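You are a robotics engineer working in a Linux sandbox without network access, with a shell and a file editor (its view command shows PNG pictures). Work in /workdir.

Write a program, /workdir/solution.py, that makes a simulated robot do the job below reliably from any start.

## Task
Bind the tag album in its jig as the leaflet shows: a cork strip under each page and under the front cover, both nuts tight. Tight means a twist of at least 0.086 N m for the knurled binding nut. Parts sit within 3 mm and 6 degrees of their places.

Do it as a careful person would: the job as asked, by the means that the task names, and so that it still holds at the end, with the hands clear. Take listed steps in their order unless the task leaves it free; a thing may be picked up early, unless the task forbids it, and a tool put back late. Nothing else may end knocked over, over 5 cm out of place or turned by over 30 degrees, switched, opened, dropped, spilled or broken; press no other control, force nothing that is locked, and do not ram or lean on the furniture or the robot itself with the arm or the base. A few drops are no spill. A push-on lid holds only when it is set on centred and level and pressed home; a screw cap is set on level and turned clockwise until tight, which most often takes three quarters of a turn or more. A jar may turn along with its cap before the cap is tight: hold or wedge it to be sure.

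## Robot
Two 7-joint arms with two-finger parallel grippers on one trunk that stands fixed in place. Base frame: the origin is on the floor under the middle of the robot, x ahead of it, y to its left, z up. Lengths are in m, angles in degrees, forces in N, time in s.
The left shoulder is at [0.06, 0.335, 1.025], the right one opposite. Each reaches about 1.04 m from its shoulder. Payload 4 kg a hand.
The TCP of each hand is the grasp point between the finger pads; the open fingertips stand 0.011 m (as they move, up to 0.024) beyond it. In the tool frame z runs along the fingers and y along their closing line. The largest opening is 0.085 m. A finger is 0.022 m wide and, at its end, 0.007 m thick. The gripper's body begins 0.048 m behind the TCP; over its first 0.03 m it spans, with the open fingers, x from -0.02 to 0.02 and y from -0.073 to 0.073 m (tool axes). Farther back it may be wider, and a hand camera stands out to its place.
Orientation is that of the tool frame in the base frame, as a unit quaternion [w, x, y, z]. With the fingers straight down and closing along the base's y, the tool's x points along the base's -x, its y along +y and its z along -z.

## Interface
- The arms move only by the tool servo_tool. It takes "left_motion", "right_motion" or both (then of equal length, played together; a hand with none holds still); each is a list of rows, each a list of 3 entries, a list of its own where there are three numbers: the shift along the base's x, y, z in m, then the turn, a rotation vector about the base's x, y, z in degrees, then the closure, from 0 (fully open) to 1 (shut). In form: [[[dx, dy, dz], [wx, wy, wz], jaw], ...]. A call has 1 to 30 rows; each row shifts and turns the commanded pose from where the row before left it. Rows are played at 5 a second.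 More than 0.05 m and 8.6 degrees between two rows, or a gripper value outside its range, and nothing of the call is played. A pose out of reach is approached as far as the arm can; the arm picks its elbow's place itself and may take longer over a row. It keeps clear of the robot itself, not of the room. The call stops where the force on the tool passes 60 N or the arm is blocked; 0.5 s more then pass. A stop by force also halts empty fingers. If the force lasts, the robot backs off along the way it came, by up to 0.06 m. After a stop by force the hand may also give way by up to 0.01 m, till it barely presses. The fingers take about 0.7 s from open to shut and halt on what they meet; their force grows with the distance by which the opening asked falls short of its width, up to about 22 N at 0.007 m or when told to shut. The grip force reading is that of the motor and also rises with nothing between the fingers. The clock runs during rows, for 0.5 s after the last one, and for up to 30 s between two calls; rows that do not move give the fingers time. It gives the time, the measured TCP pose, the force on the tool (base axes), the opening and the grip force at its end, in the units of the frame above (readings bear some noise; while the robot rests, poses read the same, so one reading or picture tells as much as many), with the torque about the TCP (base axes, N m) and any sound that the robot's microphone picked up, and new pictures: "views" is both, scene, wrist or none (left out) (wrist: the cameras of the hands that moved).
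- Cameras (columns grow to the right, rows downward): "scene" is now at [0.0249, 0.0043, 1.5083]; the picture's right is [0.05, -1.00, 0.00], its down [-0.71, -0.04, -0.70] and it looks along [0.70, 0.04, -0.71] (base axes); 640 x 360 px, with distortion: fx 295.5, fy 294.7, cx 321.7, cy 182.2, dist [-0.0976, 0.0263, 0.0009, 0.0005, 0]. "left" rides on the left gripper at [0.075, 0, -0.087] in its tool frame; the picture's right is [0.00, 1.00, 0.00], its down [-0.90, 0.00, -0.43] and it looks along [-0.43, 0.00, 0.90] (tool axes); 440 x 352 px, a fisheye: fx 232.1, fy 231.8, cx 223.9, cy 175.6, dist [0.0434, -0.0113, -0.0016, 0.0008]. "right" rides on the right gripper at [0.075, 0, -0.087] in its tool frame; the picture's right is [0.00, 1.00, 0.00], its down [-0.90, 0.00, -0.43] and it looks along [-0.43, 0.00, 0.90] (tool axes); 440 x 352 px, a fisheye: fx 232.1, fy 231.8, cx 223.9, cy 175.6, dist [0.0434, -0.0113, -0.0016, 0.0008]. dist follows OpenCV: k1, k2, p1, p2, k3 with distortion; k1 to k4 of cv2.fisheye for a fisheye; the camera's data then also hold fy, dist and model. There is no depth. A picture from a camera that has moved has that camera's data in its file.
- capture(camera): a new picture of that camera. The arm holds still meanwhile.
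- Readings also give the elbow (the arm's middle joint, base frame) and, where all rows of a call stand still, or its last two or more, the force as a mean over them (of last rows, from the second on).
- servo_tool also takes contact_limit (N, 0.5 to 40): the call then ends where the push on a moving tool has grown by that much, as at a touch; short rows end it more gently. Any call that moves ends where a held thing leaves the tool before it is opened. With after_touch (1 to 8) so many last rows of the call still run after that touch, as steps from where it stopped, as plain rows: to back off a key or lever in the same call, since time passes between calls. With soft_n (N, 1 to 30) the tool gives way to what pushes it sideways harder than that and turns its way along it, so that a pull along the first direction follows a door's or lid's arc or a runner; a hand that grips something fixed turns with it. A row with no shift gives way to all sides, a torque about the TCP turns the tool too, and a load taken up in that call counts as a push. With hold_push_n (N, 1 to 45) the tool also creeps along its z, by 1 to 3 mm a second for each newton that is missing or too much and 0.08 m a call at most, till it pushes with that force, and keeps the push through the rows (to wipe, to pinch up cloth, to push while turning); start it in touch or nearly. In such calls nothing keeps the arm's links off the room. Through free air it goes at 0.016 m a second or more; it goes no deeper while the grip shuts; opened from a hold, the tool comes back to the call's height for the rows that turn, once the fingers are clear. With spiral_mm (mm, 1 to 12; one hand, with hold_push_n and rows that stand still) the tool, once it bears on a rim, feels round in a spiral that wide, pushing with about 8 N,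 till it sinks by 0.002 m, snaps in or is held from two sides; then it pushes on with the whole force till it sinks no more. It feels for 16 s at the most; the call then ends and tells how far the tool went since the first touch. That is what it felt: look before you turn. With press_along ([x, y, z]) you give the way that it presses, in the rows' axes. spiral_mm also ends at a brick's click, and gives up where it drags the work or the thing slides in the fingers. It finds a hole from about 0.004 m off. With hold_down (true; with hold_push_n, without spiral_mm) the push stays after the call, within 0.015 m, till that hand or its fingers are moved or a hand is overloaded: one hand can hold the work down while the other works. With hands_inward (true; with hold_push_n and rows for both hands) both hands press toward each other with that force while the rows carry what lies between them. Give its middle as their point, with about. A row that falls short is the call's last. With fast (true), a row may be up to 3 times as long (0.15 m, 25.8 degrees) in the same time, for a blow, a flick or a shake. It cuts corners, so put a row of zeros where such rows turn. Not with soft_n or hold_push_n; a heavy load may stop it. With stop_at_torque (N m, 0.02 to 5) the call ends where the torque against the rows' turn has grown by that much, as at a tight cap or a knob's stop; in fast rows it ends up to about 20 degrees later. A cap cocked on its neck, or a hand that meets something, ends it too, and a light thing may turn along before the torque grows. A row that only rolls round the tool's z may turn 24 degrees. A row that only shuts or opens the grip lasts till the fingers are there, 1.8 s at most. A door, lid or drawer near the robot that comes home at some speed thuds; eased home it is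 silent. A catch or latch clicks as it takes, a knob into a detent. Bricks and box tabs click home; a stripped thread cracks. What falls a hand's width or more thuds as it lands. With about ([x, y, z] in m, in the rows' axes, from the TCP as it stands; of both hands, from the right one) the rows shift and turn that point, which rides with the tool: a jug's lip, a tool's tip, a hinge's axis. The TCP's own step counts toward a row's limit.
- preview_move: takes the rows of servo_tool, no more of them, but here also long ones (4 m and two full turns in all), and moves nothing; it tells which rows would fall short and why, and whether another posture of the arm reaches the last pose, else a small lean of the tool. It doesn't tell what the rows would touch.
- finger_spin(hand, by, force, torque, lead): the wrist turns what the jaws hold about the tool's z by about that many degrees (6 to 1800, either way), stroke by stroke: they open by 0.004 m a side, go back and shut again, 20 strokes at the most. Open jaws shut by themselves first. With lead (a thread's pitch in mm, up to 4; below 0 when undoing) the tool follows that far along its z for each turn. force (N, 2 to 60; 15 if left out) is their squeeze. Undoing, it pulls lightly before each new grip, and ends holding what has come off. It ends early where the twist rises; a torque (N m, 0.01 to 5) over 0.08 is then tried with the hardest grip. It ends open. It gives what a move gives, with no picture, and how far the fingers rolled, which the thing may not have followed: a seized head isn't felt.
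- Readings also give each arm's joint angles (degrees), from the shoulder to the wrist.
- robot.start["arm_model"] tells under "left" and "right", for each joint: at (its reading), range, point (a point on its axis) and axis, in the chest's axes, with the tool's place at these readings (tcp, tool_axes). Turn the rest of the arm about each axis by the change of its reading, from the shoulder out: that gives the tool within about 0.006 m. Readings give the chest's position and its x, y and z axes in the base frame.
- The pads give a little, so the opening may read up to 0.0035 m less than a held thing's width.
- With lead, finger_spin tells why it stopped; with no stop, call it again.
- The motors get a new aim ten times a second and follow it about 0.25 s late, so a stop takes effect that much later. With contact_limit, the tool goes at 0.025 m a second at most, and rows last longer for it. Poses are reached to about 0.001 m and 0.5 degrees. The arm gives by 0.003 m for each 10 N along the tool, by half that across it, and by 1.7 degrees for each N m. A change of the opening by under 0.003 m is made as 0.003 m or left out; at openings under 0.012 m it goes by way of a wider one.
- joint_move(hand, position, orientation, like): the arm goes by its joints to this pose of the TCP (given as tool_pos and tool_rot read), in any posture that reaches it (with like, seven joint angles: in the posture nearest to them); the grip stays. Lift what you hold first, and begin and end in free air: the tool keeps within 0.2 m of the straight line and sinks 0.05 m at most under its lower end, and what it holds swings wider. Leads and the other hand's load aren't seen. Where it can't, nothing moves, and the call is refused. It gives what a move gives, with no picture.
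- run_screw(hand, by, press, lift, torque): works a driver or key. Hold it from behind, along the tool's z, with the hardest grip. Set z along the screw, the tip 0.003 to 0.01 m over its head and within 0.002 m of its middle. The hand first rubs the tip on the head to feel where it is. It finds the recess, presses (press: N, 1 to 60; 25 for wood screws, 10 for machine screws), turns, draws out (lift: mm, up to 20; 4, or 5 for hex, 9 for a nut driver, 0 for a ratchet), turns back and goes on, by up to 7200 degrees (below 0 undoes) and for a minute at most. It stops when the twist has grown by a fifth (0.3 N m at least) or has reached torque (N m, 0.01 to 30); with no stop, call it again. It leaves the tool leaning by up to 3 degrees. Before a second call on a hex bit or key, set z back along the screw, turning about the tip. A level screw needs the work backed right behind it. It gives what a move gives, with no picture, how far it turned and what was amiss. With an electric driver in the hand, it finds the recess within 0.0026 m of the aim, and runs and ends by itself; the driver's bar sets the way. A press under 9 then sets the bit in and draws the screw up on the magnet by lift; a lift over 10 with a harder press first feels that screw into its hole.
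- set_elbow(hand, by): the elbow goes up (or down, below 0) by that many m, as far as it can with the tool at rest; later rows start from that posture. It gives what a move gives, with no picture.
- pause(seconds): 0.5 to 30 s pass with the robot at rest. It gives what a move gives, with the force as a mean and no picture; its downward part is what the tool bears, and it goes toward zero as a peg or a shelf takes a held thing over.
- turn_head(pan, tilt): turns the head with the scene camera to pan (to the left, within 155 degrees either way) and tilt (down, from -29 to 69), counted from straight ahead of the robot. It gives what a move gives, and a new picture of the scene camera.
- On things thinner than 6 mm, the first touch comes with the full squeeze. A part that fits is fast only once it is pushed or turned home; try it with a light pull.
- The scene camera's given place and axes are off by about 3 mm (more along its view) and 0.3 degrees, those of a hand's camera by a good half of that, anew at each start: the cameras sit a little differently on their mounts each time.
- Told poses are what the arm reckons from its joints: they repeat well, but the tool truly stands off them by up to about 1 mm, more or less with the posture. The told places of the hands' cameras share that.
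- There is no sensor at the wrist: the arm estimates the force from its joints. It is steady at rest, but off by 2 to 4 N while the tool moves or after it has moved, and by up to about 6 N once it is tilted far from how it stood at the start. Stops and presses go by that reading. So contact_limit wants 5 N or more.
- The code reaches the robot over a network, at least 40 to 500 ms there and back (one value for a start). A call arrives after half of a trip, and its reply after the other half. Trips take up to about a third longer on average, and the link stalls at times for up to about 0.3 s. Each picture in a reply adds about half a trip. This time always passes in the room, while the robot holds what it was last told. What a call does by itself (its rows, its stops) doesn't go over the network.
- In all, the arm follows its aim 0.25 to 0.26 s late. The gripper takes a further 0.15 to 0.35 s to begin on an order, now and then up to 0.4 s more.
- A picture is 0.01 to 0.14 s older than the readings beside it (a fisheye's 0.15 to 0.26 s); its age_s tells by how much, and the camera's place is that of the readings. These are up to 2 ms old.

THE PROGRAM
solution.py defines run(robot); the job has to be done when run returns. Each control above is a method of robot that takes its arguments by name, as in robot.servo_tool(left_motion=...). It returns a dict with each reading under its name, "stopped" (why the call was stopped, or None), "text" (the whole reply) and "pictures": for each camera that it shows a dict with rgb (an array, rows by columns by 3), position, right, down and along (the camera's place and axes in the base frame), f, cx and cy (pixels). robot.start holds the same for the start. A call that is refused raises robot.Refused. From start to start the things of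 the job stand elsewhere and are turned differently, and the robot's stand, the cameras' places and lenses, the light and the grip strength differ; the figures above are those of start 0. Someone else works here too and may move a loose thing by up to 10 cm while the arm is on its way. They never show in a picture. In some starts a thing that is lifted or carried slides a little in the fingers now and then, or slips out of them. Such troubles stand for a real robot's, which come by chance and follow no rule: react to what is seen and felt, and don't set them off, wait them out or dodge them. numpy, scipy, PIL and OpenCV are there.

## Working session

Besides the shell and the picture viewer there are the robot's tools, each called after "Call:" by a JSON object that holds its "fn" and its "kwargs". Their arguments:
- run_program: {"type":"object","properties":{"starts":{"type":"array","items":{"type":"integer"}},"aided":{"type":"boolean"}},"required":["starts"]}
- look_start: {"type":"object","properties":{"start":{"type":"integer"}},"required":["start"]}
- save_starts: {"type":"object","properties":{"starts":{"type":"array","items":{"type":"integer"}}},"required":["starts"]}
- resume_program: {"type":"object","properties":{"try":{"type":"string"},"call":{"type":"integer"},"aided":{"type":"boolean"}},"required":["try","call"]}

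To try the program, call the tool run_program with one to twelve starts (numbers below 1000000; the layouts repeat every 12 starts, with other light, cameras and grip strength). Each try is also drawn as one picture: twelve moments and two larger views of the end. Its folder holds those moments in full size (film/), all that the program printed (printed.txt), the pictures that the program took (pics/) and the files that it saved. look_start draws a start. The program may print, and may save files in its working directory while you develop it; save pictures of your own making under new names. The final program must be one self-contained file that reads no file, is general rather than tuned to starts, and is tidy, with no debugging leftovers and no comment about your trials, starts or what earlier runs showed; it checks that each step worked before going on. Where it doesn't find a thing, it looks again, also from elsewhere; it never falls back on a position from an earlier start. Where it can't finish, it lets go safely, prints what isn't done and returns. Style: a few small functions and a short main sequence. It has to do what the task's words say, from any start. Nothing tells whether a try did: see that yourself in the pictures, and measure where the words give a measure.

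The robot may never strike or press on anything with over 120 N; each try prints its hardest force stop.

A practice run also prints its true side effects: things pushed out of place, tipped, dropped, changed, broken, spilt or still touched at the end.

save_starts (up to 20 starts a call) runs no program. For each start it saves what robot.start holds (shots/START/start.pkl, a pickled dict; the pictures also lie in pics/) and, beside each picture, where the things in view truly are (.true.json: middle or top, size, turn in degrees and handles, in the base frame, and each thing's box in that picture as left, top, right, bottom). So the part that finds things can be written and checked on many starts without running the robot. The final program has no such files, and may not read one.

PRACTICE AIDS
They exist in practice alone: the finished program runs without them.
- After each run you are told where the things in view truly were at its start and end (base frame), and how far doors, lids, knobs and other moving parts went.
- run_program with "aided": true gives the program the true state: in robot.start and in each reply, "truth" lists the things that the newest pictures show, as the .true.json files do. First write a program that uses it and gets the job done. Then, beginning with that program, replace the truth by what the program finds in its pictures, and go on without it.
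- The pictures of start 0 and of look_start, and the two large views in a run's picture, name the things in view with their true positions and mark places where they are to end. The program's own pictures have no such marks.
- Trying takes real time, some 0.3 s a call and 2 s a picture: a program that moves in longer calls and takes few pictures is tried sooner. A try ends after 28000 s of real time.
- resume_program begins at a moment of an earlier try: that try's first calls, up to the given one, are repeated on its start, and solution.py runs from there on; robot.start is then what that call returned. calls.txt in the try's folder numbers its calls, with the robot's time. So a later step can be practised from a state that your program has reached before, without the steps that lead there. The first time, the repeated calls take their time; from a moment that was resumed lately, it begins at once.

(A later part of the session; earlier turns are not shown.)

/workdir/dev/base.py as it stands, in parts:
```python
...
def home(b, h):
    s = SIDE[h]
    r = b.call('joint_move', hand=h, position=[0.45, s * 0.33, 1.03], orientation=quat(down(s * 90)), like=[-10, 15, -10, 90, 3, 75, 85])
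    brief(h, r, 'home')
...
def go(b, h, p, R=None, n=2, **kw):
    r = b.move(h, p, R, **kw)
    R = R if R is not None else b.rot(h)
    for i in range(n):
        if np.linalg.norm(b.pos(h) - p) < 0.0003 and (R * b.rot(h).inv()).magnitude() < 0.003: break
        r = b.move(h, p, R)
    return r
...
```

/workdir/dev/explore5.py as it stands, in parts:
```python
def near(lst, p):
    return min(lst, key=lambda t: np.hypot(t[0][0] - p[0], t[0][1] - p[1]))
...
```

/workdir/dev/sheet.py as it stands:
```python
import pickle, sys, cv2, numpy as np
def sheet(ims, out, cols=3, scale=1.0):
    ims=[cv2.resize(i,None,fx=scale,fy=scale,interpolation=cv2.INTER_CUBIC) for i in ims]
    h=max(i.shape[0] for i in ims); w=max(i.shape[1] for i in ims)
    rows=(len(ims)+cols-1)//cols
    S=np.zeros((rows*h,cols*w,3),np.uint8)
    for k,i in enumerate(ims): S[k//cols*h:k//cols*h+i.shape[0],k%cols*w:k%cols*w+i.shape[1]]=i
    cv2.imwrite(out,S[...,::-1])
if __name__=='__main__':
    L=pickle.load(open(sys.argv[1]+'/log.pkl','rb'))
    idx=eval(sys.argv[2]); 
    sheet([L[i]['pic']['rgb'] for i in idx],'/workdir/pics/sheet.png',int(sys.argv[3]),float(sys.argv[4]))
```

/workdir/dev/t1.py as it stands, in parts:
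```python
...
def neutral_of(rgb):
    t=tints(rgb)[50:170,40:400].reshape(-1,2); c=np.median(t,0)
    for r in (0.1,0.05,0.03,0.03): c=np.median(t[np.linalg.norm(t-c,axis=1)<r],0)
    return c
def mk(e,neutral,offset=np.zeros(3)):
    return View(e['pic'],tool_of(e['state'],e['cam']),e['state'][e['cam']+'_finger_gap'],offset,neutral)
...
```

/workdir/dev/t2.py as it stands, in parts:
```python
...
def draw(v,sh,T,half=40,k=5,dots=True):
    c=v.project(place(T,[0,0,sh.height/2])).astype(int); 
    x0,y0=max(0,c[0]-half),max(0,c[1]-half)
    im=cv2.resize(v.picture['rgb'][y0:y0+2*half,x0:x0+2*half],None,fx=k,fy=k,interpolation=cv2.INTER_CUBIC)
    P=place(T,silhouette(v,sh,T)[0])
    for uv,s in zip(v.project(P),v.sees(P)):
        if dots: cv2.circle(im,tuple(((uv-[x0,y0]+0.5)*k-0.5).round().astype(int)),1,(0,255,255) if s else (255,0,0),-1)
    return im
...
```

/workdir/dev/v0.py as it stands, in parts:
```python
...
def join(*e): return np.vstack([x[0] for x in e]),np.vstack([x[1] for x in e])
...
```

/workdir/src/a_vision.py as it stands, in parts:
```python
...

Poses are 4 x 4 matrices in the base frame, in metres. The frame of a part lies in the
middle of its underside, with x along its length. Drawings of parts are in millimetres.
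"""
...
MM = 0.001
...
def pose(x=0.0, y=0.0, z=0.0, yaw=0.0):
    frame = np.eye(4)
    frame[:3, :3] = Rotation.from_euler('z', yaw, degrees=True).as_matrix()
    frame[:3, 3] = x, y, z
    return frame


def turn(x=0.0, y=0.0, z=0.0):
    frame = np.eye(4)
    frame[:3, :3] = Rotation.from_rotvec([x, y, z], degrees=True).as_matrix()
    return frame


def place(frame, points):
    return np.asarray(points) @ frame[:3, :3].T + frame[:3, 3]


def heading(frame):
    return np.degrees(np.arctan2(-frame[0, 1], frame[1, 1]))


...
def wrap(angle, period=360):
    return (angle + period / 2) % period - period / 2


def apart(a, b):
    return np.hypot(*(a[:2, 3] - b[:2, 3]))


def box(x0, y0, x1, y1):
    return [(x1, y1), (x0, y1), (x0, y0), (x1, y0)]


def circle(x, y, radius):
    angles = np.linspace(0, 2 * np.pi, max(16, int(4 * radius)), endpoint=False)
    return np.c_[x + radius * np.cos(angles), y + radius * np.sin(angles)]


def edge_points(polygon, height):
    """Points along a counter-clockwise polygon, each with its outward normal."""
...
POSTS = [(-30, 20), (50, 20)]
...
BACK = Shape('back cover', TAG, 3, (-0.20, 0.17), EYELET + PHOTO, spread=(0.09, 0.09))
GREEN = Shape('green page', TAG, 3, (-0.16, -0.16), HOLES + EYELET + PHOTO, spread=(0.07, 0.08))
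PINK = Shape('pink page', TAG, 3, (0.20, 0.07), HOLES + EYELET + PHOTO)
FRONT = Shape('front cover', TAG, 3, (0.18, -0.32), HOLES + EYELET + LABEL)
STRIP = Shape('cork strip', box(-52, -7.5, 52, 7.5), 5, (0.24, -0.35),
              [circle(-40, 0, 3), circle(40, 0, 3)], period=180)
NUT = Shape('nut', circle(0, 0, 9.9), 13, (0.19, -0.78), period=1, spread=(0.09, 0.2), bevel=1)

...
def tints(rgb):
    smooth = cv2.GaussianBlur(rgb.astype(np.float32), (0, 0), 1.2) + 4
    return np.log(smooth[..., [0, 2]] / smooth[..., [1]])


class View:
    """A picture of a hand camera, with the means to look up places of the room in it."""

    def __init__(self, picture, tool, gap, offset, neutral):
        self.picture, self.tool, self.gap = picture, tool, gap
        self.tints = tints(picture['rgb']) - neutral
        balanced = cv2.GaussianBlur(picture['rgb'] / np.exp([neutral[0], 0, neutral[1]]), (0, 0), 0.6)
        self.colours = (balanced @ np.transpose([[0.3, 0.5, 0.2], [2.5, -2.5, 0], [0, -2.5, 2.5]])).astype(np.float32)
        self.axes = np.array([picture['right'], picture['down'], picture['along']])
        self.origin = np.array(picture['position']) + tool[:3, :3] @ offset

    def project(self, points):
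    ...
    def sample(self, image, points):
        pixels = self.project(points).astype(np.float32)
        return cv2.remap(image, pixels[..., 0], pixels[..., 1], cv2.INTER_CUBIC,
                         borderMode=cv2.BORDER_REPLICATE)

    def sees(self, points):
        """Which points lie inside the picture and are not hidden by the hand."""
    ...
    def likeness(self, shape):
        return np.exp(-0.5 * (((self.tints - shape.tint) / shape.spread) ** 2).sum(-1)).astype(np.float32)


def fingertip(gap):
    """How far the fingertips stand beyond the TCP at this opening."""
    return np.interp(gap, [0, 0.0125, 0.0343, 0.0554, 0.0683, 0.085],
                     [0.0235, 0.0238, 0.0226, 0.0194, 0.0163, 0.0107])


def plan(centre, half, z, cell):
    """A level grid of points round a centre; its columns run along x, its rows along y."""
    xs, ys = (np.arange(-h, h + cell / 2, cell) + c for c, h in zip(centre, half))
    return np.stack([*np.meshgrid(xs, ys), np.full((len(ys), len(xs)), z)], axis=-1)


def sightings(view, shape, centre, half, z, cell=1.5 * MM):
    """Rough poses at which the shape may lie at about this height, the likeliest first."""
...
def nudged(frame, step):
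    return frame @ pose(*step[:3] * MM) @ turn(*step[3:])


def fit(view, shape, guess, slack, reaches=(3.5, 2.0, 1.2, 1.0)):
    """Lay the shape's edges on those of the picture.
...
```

View /workdir/pics/sheet.png

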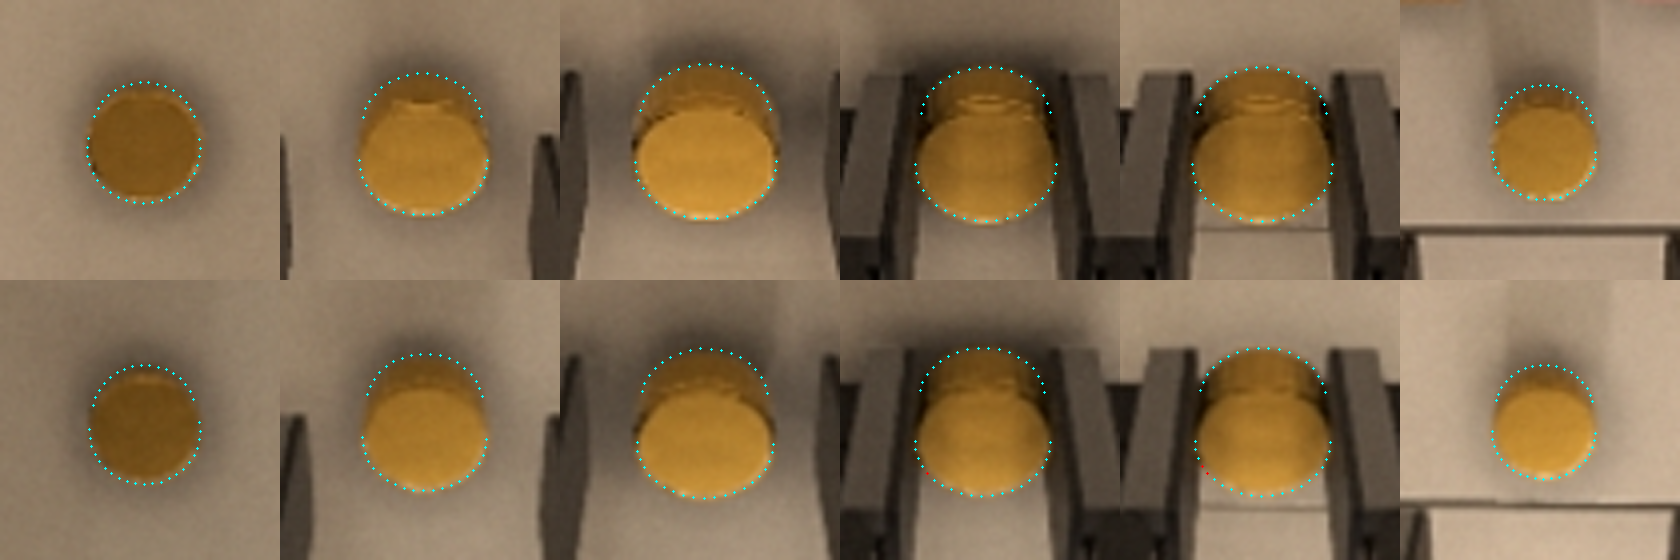

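```bash
cd /workdir; sed -i 's/circle(0, 0, 9.9)/circle(0, 0, 9.65)/' src/a_vision.py; cat > dev/t4.py <<'E'
import sys,pickle
sys.path.insert(0,'dev'); sys.path.insert(0,'src')
from t2 import *
L=pickle.load(open('runs/007_start8/log.pkl','rb'))
S=pickle.load(open('runs/005_start8/log.pkl','rb'))
N={'left':neutral_of(S[2]['pic']['rgb']),'right':neutral_of(S[5]['pic']['rgb'])}
ims=[]
for i,sh,z in ((4,BACK,.817),(7,BACK,.817),(20,GREEN,.825),(23,GREEN,.825),(36,PINK,.833),(39,PINK,.833),(4,STRIP,.856),(7,STRIP,.820),(20,STRIP,.856),(36,STRIP,.856),(39,STRIP,.836),(12,GREEN,.856),(28,PINK,.856),(44,FRONT,.856)):
    e=L[i]; v=mk(e,N[e['cam']],np.array([0.7,0,-2.5])*MM if e['cam']=='right' else np.array([-2,0,4])*MM)
    g=pose(.664,-.011,z,-90) if sh is not STRIP else pose(.684,-.021,z,-90)
    T,q=max([fit(v,sh,nudged(g,np.array([u,0,0,0,0,0])),(5,5,5,1,2,5)) for u in (-4,-2,0,2,4)],key=lambda r:r[1])
    D=np.linalg.inv(g)@T
    print(i,sh.name,np.round([*(D[:3,3]/MM),*Rotation.from_matrix(D[:3,:3]).as_rotvec(degrees=True),q],2))
    if i in (20,36,12) or (i==4 and sh is STRIP): ims.append(draw(v,sh,T,115,2.6))
sheet(ims,'pics/sheet.png',3,1)
E
python3 dev/t4.py
```

```text
4 back cover [-1.11 -0.26  0.33  0.27  0.95 -0.58  0.84]
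7 back cover [-0.34  0.1  -0.23  0.26 -0.1   0.18  1.  ]
20 green page [-0.62 -1.16 -1.22  0.04 -0.05  0.12  0.82]
23 green page [-0.3  -0.9  -1.01  0.02  0.03  0.18  0.74]
36 pink page [-0.76 -0.04  0.45  0.22  0.24 -0.66  0.71]
39 pink page [-0.35 -0.09  0.96  0.21 -0.68 -0.45  0.93]
4 cork strip [-0.46  0.28 -0.75  0.02  0.15 -0.11  0.91]
7 cork strip [-0.08  0.49 -1.38  0.01  0.59  0.3   0.96]
20 cork strip [-0.33  0.52 -0.97  0.06 -0.15  0.01  0.9 ]
36 cork strip [ 0.29  0.16 -0.8   0.01  0.18  0.42  0.91]
39 cork strip [ 0.41  0.19 -0.59 -0.    0.04 -0.22  0.95]
12 green page [ 0.09  0.09 -1.08 -0.17  0.67  0.44  0.94]
28 pink page [ 0.68 -0.57 -0.23  0.25  0.33  0.09  0.91]
44 front cover [ 0.51 -0.2  -0.55 -0.43  0.46 -0.1   0.94]
```

View /workdir/pics/sheet.png

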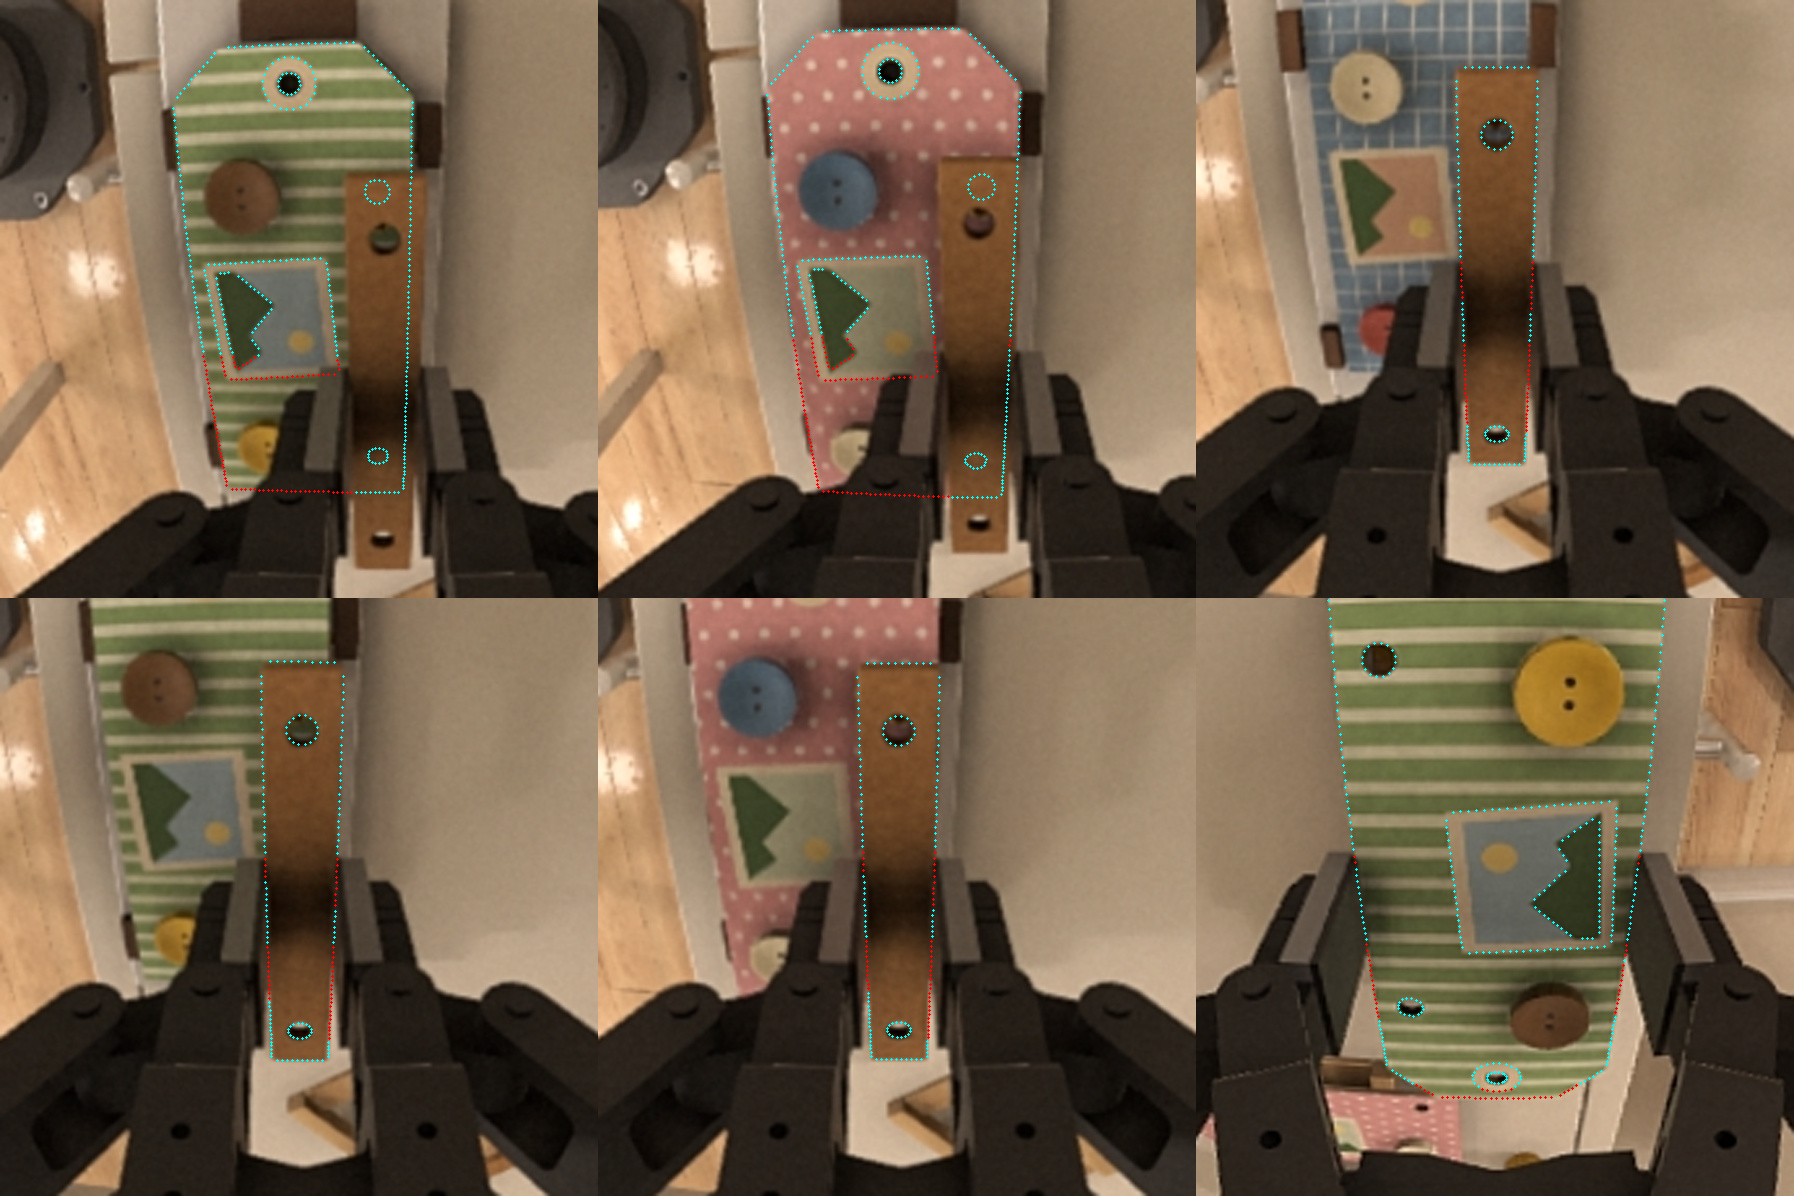

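```bash
cd /workdir; python3 - <<'E'
s=open('src/a_vision.py').read()
s=s.replace('''Poses are 4 x 4 matrices in the base frame, in metres. The frame of a part lies in the
middle of its underside, with x along its length. Drawings of parts are in millimetres.''','''Poses are 4 x 4 matrices along the base's axes, in metres, with heights counted from the
work top. The frame of a part lies in the middle of its underside, with x along its length.
Drawings of parts are in millimetres.''')
s=s.replace('''def place(frame, points):''','''def raised(frame, by):
    return pose(z=by) @ frame


def level(frame, z):
    return pose(frame[0, 3], frame[1, 3], z, heading(frame))


def place(frame, points):''')
s=s.replace('''    def __init__(self, picture, tool, gap, offset, neutral):
        self.picture, self.tool, self.gap = picture, tool, gap
''','''    def __init__(self, picture, origin, tool, gap, neutral):
        self.picture, self.origin, self.tool, self.gap = picture, origin, tool, gap
''')
s=s.replace('''        self.origin = np.array(picture['position']) + tool[:3, :3] @ offset
''','')
s=s.replace('''class View:''','''def commonest_tint(rgb):
    """The tint of the work top, in a picture whose upper half it mostly fills."""
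    samples = tints(rgb)[50:170, 40:-40].reshape(-1, 2)
    tint = np.median(samples, axis=0)
    for radius in (0.1, 0.05, 0.03):
        distances = np.linalg.norm(samples - tint, axis=1)
        tint = np.median(samples[distances <= max(radius, np.median(distances) / 2)], axis=0)
    return tint


class View:''')
s=s.replace('''        return np.exp(-0.5 * (((self.tints - shape.tint) / shape.spread) ** 2).sum(-1)).astype(np.float32)
''','''        return np.exp(-0.5 * (((self.tints - shape.tint) / shape.spread) ** 2).sum(-1)).astype(np.float32)

    def tinted(self, shape, points):
        """How much the points in view have the shape's tint, from 0 to 1."""
        seen = self.sees(points)
        return (self.sample(self.likeness(shape), points[None])[0] * seen).sum() / max(1, seen.sum())

    def bare(self, grid):
        """Which points of a grid show nothing but the plain work top."""
        grey = np.log(cv2.GaussianBlur(self.colours[..., 0], (0, 0), 0.8) + 4)
        plain = (np.linalg.norm(self.tints, axis=-1) < 0.08) & (np.hypot(*np.gradient(grey)) < 0.025)
        return self.sample(plain.astype(np.float32), grid) > 0.5
''')
s+='''

def best_fit(view, shape, guesses, slack):
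    """The best of the fits from several guesses, or None if the shape is not there."""
    frame, share = max((fit(view, shape, guess, slack) for guess in guesses), key=lambda result: result[1])
    inside = shape.edges[shape.rim, :3] - 4 * MM * shape.edges[shape.rim, 3:]
    return frame if share > 0.7 and view.tinted(shape, place(frame, inside)) > 0.25 else None


def around(frame, shifts=(0, -2.5, 2.5)):
    return [frame @ pose(x=shift * MM) for shift in shifts]


def locate(view, shape, centre, half, heights):
    """All parts of this shape that lie flat near a centre, at about one of these heights."""
    slack = (5, 5, 1, 0.3, 0.3, 1) if shape is NUT else (5, 5, 5, 1, 2, 5)
    found = []
    for z in heights:
        for guess in sightings(view, shape, centre, half, z):
            if all(apart(guess, frame) > 0.4 * shape.length for frame in found) or shape is STRIP:
                frame = best_fit(view, shape, around(guess), slack)
                if frame is not None and all(apart(frame, other) > 0.9 * shape.width for other in found):
                    found.append(frame)
    return found
'''
open('src/a_vision.py','w').write(s)
E
cat > src/b_arm.py <<'E'


# ---------------------------------------------------------------- the arms

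REACH = 0.724            # from the shoulder to the wrist, a little short of the stretched arm
HAND_LENGTH = 0.3095     # from the wrist to the TCP
USUAL_TOP = 0.8          # where the search for the work top begins


class Trouble(Exception):
    """A step did not work."""


def hand(frame, lean=0.0):
    """The tool pose that points down on a frame and closes along its y, leaning toward its camera."""
    return frame @ np.diag([-1.0, 1.0, -1.0, 1.0]) @ turn(y=lean)


def backed(tool, by):
    return tool @ pose(z=-by)


def rotation_vector(frame):
    return Rotation.from_matrix(frame[:3, :3]).as_rotvec(degrees=True)


class Arm:
    """One arm with its gripper and its camera."""

    def __init__(self, robot, name):
        self.robot, self.name, self.reading = robot, name, robot.start
        self.side = 1 if name == 'left' else -1
        self.top, self.jaw = USUAL_TOP, 0.0
        self.camera_offset, self.neutral = np.zeros(3), None

    def call(self, control, **arguments):
        """Run a control; gives the reason if it was stopped."""
        try:
            self.reading = getattr(self.robot, control)(**arguments)
        except self.robot.Refused as refusal:
            raise Trouble(f'{control} was refused: {refusal}')
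        return self.reading['stopped']

    @property
    def gap(self):
        return self.reading[f'{self.name}_finger_gap']

    @property
    def tool(self):
        frame = pose(*self.reading[f'{self.name}_tool_pos'])
        frame[:3, :3] = Rotation.from_quat(np.roll(self.reading[f'{self.name}_tool_rot'], -1)).as_matrix()
        return raised(frame, -self.top)

    @property
    def shoulder(self):
        return np.array([0.06, 0.335 * self.side, 1.025 - self.top])

    def stretch(self, tool):
        return np.linalg.norm(backed(tool, HAND_LENGTH)[:3, 3] - self.shoulder)

    def roll(self, tool):
        """How far the wrist stands from one end of its turn for this pose, 0 to 360 degrees."""
        x, y, _ = backed(tool, HAND_LENGTH)[:3, 3] - self.shoulder
        return self.side * (heading(tool) - np.degrees(np.arctan2(y, x))) % 360

    def reaches(self, tool, slack=0.0):
        return self.stretch(tool) <= REACH + slack and 25 < self.roll(tool) < 335

    def within_reach(self, tool):
        """The pose, drawn level toward the shoulder as far as is needed."""
        way = self.shoulder[:2] - tool[:2, 3]
        for _ in range(200):
            if self.stretch(tool) <= REACH:
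                break
            tool = pose(*way / np.linalg.norm(way) * 2 * MM) @ tool
        return tool

    def rows_to(self, goal, step):
        """Rows along the straight line, turning the way round that the wrist can go."""
        start = self.tool
        roll = 180 - self.reading[f'{self.name}_joint angles'][6]
        roll += wrap(self.roll(start) - roll)
        swing = wrap(heading(goal) - heading(start))
        swing += 360 * round((self.side * (self.roll(goal) - roll) - swing) / 360)
        rest = rotation_vector(np.linalg.inv(pose(yaw=swing) @ start) @ goal)
        shift = goal[:3, 3] - start[:3, 3]
        count = int(max(np.linalg.norm(shift) / step, (abs(swing) + np.linalg.norm(rest)) / 8)) + 1
        frames = [pose(yaw=swing * t) @ start @ turn(*rest * t) for t in np.linspace(0, 1, count + 1)]
        return [[(shift / count).tolist(), rotation_vector(after @ np.linalg.inv(before)).tolist(), self.jaw]
                for before, after in zip(frames, frames[1:])]

    def play(self, rows, **options):
        for first in range(0, len(rows), 30):
            stopped = self.call('servo_tool', **{f'{self.name}_motion': rows[first:first + 30]}, **options)
            if stopped:
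                return stopped
        return None

    def move(self, goal, step=0.04, gap=None):
        if gap is not None:
            self.jaw = float(np.clip(1 - gap / 0.085, 0, 1))
        stopped = self.play(self.rows_to(goal, step))
        if stopped or np.linalg.norm(self.tool[:3, 3] - goal[:3, 3]) > 8 * MM:
            raise Trouble(f'the {self.name} hand did not arrive: {stopped or "out of reach"}')

    def settle(self, goal, step=0.04):
        """Move, then take out what is left of the error."""
        for _ in range(4):
            self.move(goal, step)
            error = np.linalg.inv(goal) @ self.tool
            if np.linalg.norm(error[:3, 3]) < 0.3 * MM and np.linalg.norm(rotation_vector(error)) < 0.3:
                return

    def feel(self, goal, step=0.003, force=6):
        """Move gently; tells whether something was met on the way."""
        return bool(self.play(self.rows_to(goal, step), contact_limit=force))

    def grip(self, gap):
        self.jaw = float(np.clip(1 - gap / 0.085, 0, 1))
        self.play([[[0, 0, 0], [0, 0, 0], self.jaw]])

    def look(self):
        self.call('pause', seconds=0.5)
        picture = self.robot.capture(camera=self.name)['pictures'][self.name]
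        if self.neutral is None:
            self.neutral = commonest_tint(picture['rgb'])
        origin = picture['position'] - np.array([0, 0, self.top]) + self.tool[:3, :3] @ self.camera_offset
        return View(picture, origin, self.tool, self.gap, self.neutral)

    def touch(self, spot):
        """The height at which the shut fingertips meet what lies at about this spot."""
        tool = raised(hand(spot), fingertip(0))
        self.move(raised(tool, 0.04), gap=0)
        self.move(raised(tool, 0.012))
        heights = []
        while len(heights) < 2 or abs(heights[-1] - heights[-2]) > 0.7 * MM:
            if len(heights) > 5 or not self.feel(raised(tool, -0.012), step=1.2 * MM):
                raise Trouble('the fingertips found no firm surface')
            heights.append(self.tool[2, 3] - fingertip(0))
            self.move(raised(self.tool, 4 * MM))
        self.move(raised(tool, 0.04))
        return heights[-1] + 0.7 * MM

    def unfold(self):
        """Go to the posture from which the whole bench is worked: elbow up, wrist free to turn."""
        tool = hand(pose(0.45, 0.33 * self.side, 1.03, 90 * self.side))
        orientation = np.roll(Rotation.from_matrix(tool[:3, :3]).as_quat(), 1)
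        self.call('joint_move', hand=self.name, position=tool[:3, 3].tolist(),
                  orientation=orientation.tolist(), like=[-10, 15, -10, 90, 3, 75, 85])

    def rise(self, height=0.095):
        if self.tool[2, 3] < height - 5 * MM:
            self.move(self.within_reach(raised(self.tool, height - self.tool[2, 3])))

    def stand_aside(self):
        """Make room for the other arm."""
        tool = hand(pose(0.56, 0.3 * self.side, 0.13, 200 * self.side))
        if apart(self.tool, tool) > 0.02:
            self.rise()
            self.move(tool)
E
cat > src/c_bench.py <<'E'


# ---------------------------------------------------------------- the bench

JIG_LENGTH, JIG_WIDTH, JIG_HEIGHT = 0.16, 0.072, 0.017
JIG_YAW = -90            # the eyelets point to the robot's left
POST_SHOULDER, POST_TIP = 0.0425, 0.052
CLEAR = POST_TIP + 4 * MM
REST_HEIGHT = 0.010
CELL = 2 * MM
GRID = plan((0.68, 0.02), (0.24, 0.5), 0, CELL)


def footprint(frame, length, width):
    local = np.abs(place(np.linalg.inv(level(frame, 0)), GRID))
    return (local[..., 0] <= length / 2) & (local[..., 1] <= width / 2)


def room_in(free):
    """For each cell its distance from the nearest taken one; below zero inside taken ground."""
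    inner, outer = (cv2.distanceTransform(mask.astype(np.uint8), cv2.DIST_L2, 5) for mask in (free, ~free))
    return (inner - outer) * CELL


def room_at(room, points):
    cells = np.round((np.asarray(points)[..., :2] - GRID[0, 0, :2]) / CELL).astype(int)
    return room[np.clip(cells[..., 1], 0, room.shape[0] - 1), np.clip(cells[..., 0], 0, room.shape[1] - 1)]


def between(start, end, count=6):
    swing = wrap(heading(end) - heading(start))
    return [pose(*start[:3, 3] + t * (end - start)[:3, 3], heading(start) + t * swing)
            for t in np.linspace(0, 1, count)]


class Bench:
    """What is known of the work top: the jig, the pile in it, the loose parts, the free ground."""

    def __init__(self, robot):
        self.left, self.right = self.arms = Arm(robot, 'left'), Arm(robot, 'right')
        self.pile = [(BACK, JIG_HEIGHT)]
        self.jig = self.home = self.spot = self.free = None
        self.loose = []

    def use(self, arm):
        """Give the bench to one arm."""
        (self.right if arm is self.left else self.left).stand_aside()
        arm.rise()
        return arm

    @property
    def pile_top(self):
        shape, z = self.pile[-1]
        return z + shape.height

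    @property
    def top_page(self):
        return [layer for layer in self.pile if layer[0] is not STRIP][-1]

    def seat(self, shape, z, jig=None):
        """Where a page or a strip lies on the posts at this height."""
        x, y = np.mean(POSTS, axis=0) * MM if shape is STRIP else (0, 0)
        return (self.jig if jig is None else jig) @ pose(x, y, z)

    def post(self, index, z, jig=None):
        return (self.jig if jig is None else jig) @ pose(*np.multiply(POSTS[index], MM), z)

    def overview(self, arm, y, back=0.13):
        x = 0.72 if self.home is None else self.home[0, 3]
        arm.move(hand(pose(x - back, y, 0.2, 180), lean=15), gap=0.085)
        return arm.look()

    def find_jig(self):
        """Find the back cover, and from its size the height of the work top."""
        for arm, y, back in ((self.left, 0.04, 0.13), (self.right, -0.1, 0.2), (self.left, 0.25, 0.08)):
            view = self.overview(self.use(arm), y, back)
            for rise in sorted(np.arange(-0.12, 0.1, 0.015), key=abs):
                for cover in locate(view, BACK, view.origin[:2], (0.2, 0.25), [JIG_HEIGHT + rise]):
                    self.left.top = self.right.top = arm.top + cover[2, 3] - JIG_HEIGHT
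                    self.jig = self.home = level(cover, 0)
                    return
        raise Trouble('the jig with the back cover was not found')

    def survey(self, shift=0.0):
        """Look over the whole top for the jig, the loose parts and the free ground."""
        views = []
        for arm in self.arms:
            self.use(arm)
            views += [self.overview(arm, arm.side * (y + shift), 0.13 + shift) for y in (0.05, 0.27)]
        page, z = self.top_page
        for view in views[::2]:
            for frame in locate(view, page, view.origin[:2], (0.18, 0.25), [z]):
                self.jig = level(frame, 0) if apart(frame, self.jig) > 0.008 else self.jig
        self.loose = []
        for shape in {GREEN, PINK, FRONT, STRIP, NUT} - {shape for shape, _ in self.pile if shape is not STRIP}:
            for view in views:
                for frame in locate(view, shape, view.origin[:2], (0.18, 0.19), [0 if shape is NUT else 5 * MM]):
                    self.remember(view, shape, frame)
        self.map_ground(views)

    def remember(self, view, shape, frame):
        """List a loose part, unless it is in the pile, a button on the green page or a print on the leaflet."""
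        ring = place(frame, np.c_[circle(0, 0, 14), np.zeros(56)] * MM)
        if shape is NUT and (view.tinted(GREEN, ring) > 0.2 or frame[0, 3] > self.home[0, 3] + 0.06):
            return
        if frame[2, 3] > JIG_HEIGHT and room_at(footprint(self.jig, JIG_LENGTH, JIG_WIDTH), frame[:3, 3]):
            return
        if all(other is not shape or apart(frame, known) > 0.9 * shape.width for other, known in self.loose):
            self.loose.append((shape, frame))

    def forget(self, frame):
        self.loose = [(shape, known) for shape, known in self.loose if apart(frame, known) > 0.012]

    def map_ground(self, views):
        distances = [np.where(view.sees(GRID), np.linalg.norm(GRID - view.origin, axis=-1), 9) for view in views]
        bare = np.choose(np.argmin(distances, axis=0), [view.bare(GRID) for view in views])
        bare &= np.min(distances, axis=0) < 9
        disc = cv2.getStructuringElement(cv2.MORPH_ELLIPSE, (11, 11))
        patches = cv2.connectedComponents(cv2.erode(bare.astype(np.uint8), disc))[1]
        beside_jig = patches[footprint(self.jig, JIG_LENGTH + 0.1, JIG_WIDTH + 0.05) & (patches > 0)]
        self.free = cv2.dilate(np.isin(patches, beside_jig).astype(np.uint8), disc) > 0
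        for shape, frame in self.loose:
            self.free |= footprint(frame, 0.05, 0.05) if shape is NUT else False
        self.free |= footprint(self.jig, JIG_LENGTH + 0.035, JIG_WIDTH + 0.03)

    def ground(self, but=None):
        """The free ground, less the jig and the loose parts with the room that fingers need beside them."""
        free = self.free & ~footprint(self.jig, JIG_LENGTH, JIG_WIDTH)
        for shape, frame in self.loose:
            if but is None or apart(frame, but) > 0.012:
                free &= ~footprint(frame, shape.length, shape.width)
                free &= ~footprint(frame, 0.022, shape.width + (0 if shape is NUT else 0.03))
        return free

    def track(self):
        """The ground that the jig and the fingers on it pass over between its places."""
        stations = between(self.jig, self.spot) + between(self.spot, self.home)
        return np.any([footprint(frame, JIG_LENGTH + 0.01, JIG_WIDTH + 0.04) for frame in stations], axis=0)

    def free_spot(self, arm_list, near, radius, avoid=False):
        """The place nearest to a pose that has this much room round it and is in reach of these arms."""
        room = room_in(self.ground(but=near) & ~avoid)
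        cost = np.linalg.norm(GRID[..., :2] - near[:2, 3], axis=-1) + 20 * np.maximum(0, radius - room)
        for arm in arm_list:
            stretch = np.linalg.norm(GRID + [0, 0, HAND_LENGTH + 0.06] - arm.shoulder, axis=-1)
            cost[stretch > REACH] = np.inf
        best = np.unravel_index(cost.argmin(), cost.shape)
        if room[best] < 0.55 * radius:
            raise Trouble('there is no free ground in reach')
        return pose(*GRID[best], heading(near))

    def choose_spot(self):
        """A place for the jig near its home where both hands can stand upright over the posts."""
        room = room_in(self.free)
        rim = edge_points(np.array(box(-JIG_LENGTH, -JIG_WIDTH, JIG_LENGTH, JIG_WIDTH)) / 2 / MM, 0)[::4, :3]

        def cost(spot):
            work = ((self.left, self.seat(FRONT, CLEAR + 0.018, spot)), (self.left, self.post(0, CLEAR + 0.026, spot)),
                    (self.right, self.seat(STRIP, CLEAR + 0.024, spot)), (self.right, self.post(1, CLEAR + 0.026, spot)))
            stretch = max(np.linalg.norm(frame[:3, 3] + [0, 0, HAND_LENGTH] - arm.shoulder) for arm, frame in work)
            tight = min(room_at(room, place(frame, rim)).min() for frame in between(self.jig, spot, 4)[1:])
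            return (apart(spot, self.home) + 2 * max(0, stretch - REACH + 0.02)
                    + 50 * max(0, stretch - REACH + 0.004) + 10 * max(0, 0.005 - tight))

        spots = plan(self.home[:2, 3] - [0.07, 0], (0.08, 0.06), 0, 4 * MM).reshape(-1, 3)
        self.spot = min((pose(*point, JIG_YAW) for point in spots), key=cost)
E
cat > dev/t5.py <<'E'
import sys,pickle,time
sys.path.insert(0,'dev')
exec(''.join(open(f'src/{n}.py').read() for n in ('a_vision','b_arm','c_bench')))
from sheet import sheet
class R: start={}
def tool_of(st,h):
    q=st[h+'_tool_rot']; T=np.eye(4); T[:3,:3]=Rotation.from_quat([*q[1:],q[0]]).as_matrix(); T[:3,3]=st[h+'_tool_pos']; return raised(T,-0.8)
ims=[]
for s in (0,1,3,4,5,6,7,8,9,10):
    L=pickle.load(open(f'runs/005_start{s}/log.pkl','rb'))
    V=[View(e['pic'],e['pic']['position']-[0,0,0.8],tool_of(e['state'],e['cam']),0.085,commonest_tint(L[2 if e['cam']=='left' else 5]['pic']['rgb'])) for e in [L[i] for i in (2,1,5,4)]]
    b=Bench(R); it=iter([V[0]]+V); b.use=lambda a:a; b.overview=lambda *a:next(it)
    t0=time.time(); b.find_jig(); b.survey(); t1=time.time(); b.choose_spot(); t2=time.time()
    print(s,round(b.left.top,4),np.round(b.jig[:2,3],3),np.round(b.spot[:2,3],3),sorted(sh.name[:3] for sh,f in b.loose),round(t1-t0,1),round(t2-t1,1))
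    im=np.zeros(GRID.shape,np.uint8); im[b.free]=(90,90,90); im[b.ground()]=(200,200,200); im[b.track()&b.ground()]=(200,200,120); im[footprint(b.spot,.16,.072)]//=2
    nuts=sorted([f for sh,f in b.loose if sh is NUT],key=lambda f:-f[1,3])
    for arm,f in zip(b.arms,nuts):
        if room_at(room_in(~b.track()),f[:3,3])<0.012:
            p=b.free_spot([arm],f,0.03,b.track()); b.forget(f); b.loose.append((NUT,p)); im[footprint(p,.02,.02)]=(255,0,0) if arm is b.left else (0,0,255)
    ims.append(np.ascontiguousarray(im.transpose(1,0,2)[::-1,::-1]))
sheet(ims,'pics/sheet.png',3,1)
E
python3 dev/t5.py
```

```text
0 0.801 [0.724 0.01 ] [ 0.642 -0.002] ['cor', 'cor', 'cor', 'cor', 'cor', 'cor', 'fro', 'gre', 'nut', 'nut', 'pin'] 7.4 0.2
1 0.8029 [0.724 0.009] [ 0.642 -0.003] ['cor', 'cor', 'cor', 'cor', 'cor', 'cor', 'cor', 'cor', 'cor', 'cor', 'fro', 'gre', 'nut', 'nut', 'pin'] 7.4 0.2
3 0.8033 [0.777 0.012] [ 0.663 -0.008] ['cor', 'cor', 'cor', 'cor', 'cor', 'fro', 'gre', 'nut', 'nut', 'pin'] 7.0 0.2
4 0.8004 [ 0.727 -0.04 ] [ 0.645 -0.012] ['cor', 'cor', 'cor', 'cor', 'fro', 'gre', 'nut', 'nut', 'pin'] 7.2 0.2
5 0.8028 [ 0.674 -0.043] [ 0.644 -0.011] ['cor', 'cor', 'cor', 'cor', 'cor', 'cor', 'fro', 'gre', 'nut', 'nut', 'pin'] 7.5 0.2
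6 0.8041 [0.776 0.008] [ 0.662 -0.008] ['cor', 'cor', 'cor', 'cor', 'fro', 'gre', 'nut', 'nut', 'pin'] 7.2 0.2
7 0.8057 [ 0.724 -0.04 ] [ 0.642 -0.016] ['cor', 'cor', 'cor', 'cor', 'cor', 'cor', 'fro', 'gre', 'nut', 'nut', 'pin'] 7.4 0.2
8 0.8048 [0.778 0.01 ] [ 0.664 -0.01 ] ['cor', 'cor', 'cor', 'cor', 'fro', 'gre', 'nut', 'nut', 'pin'] 6.9 0.2
9 0.8039 [0.676 0.01 ] [ 0.642 -0.002] ['cor', 'cor', 'cor', 'cor', 'cor', 'fro', 'gre', 'nut', 'nut', 'pin'] 7.2 0.2
10 0.8039 [0.778 0.011] [ 0.664 -0.009] ['cor', 'cor', 'cor', 'cor', 'cor', 'cor', 'fro', 'gre', 'nut', 'nut', 'pin'] 7.0 0.2
```

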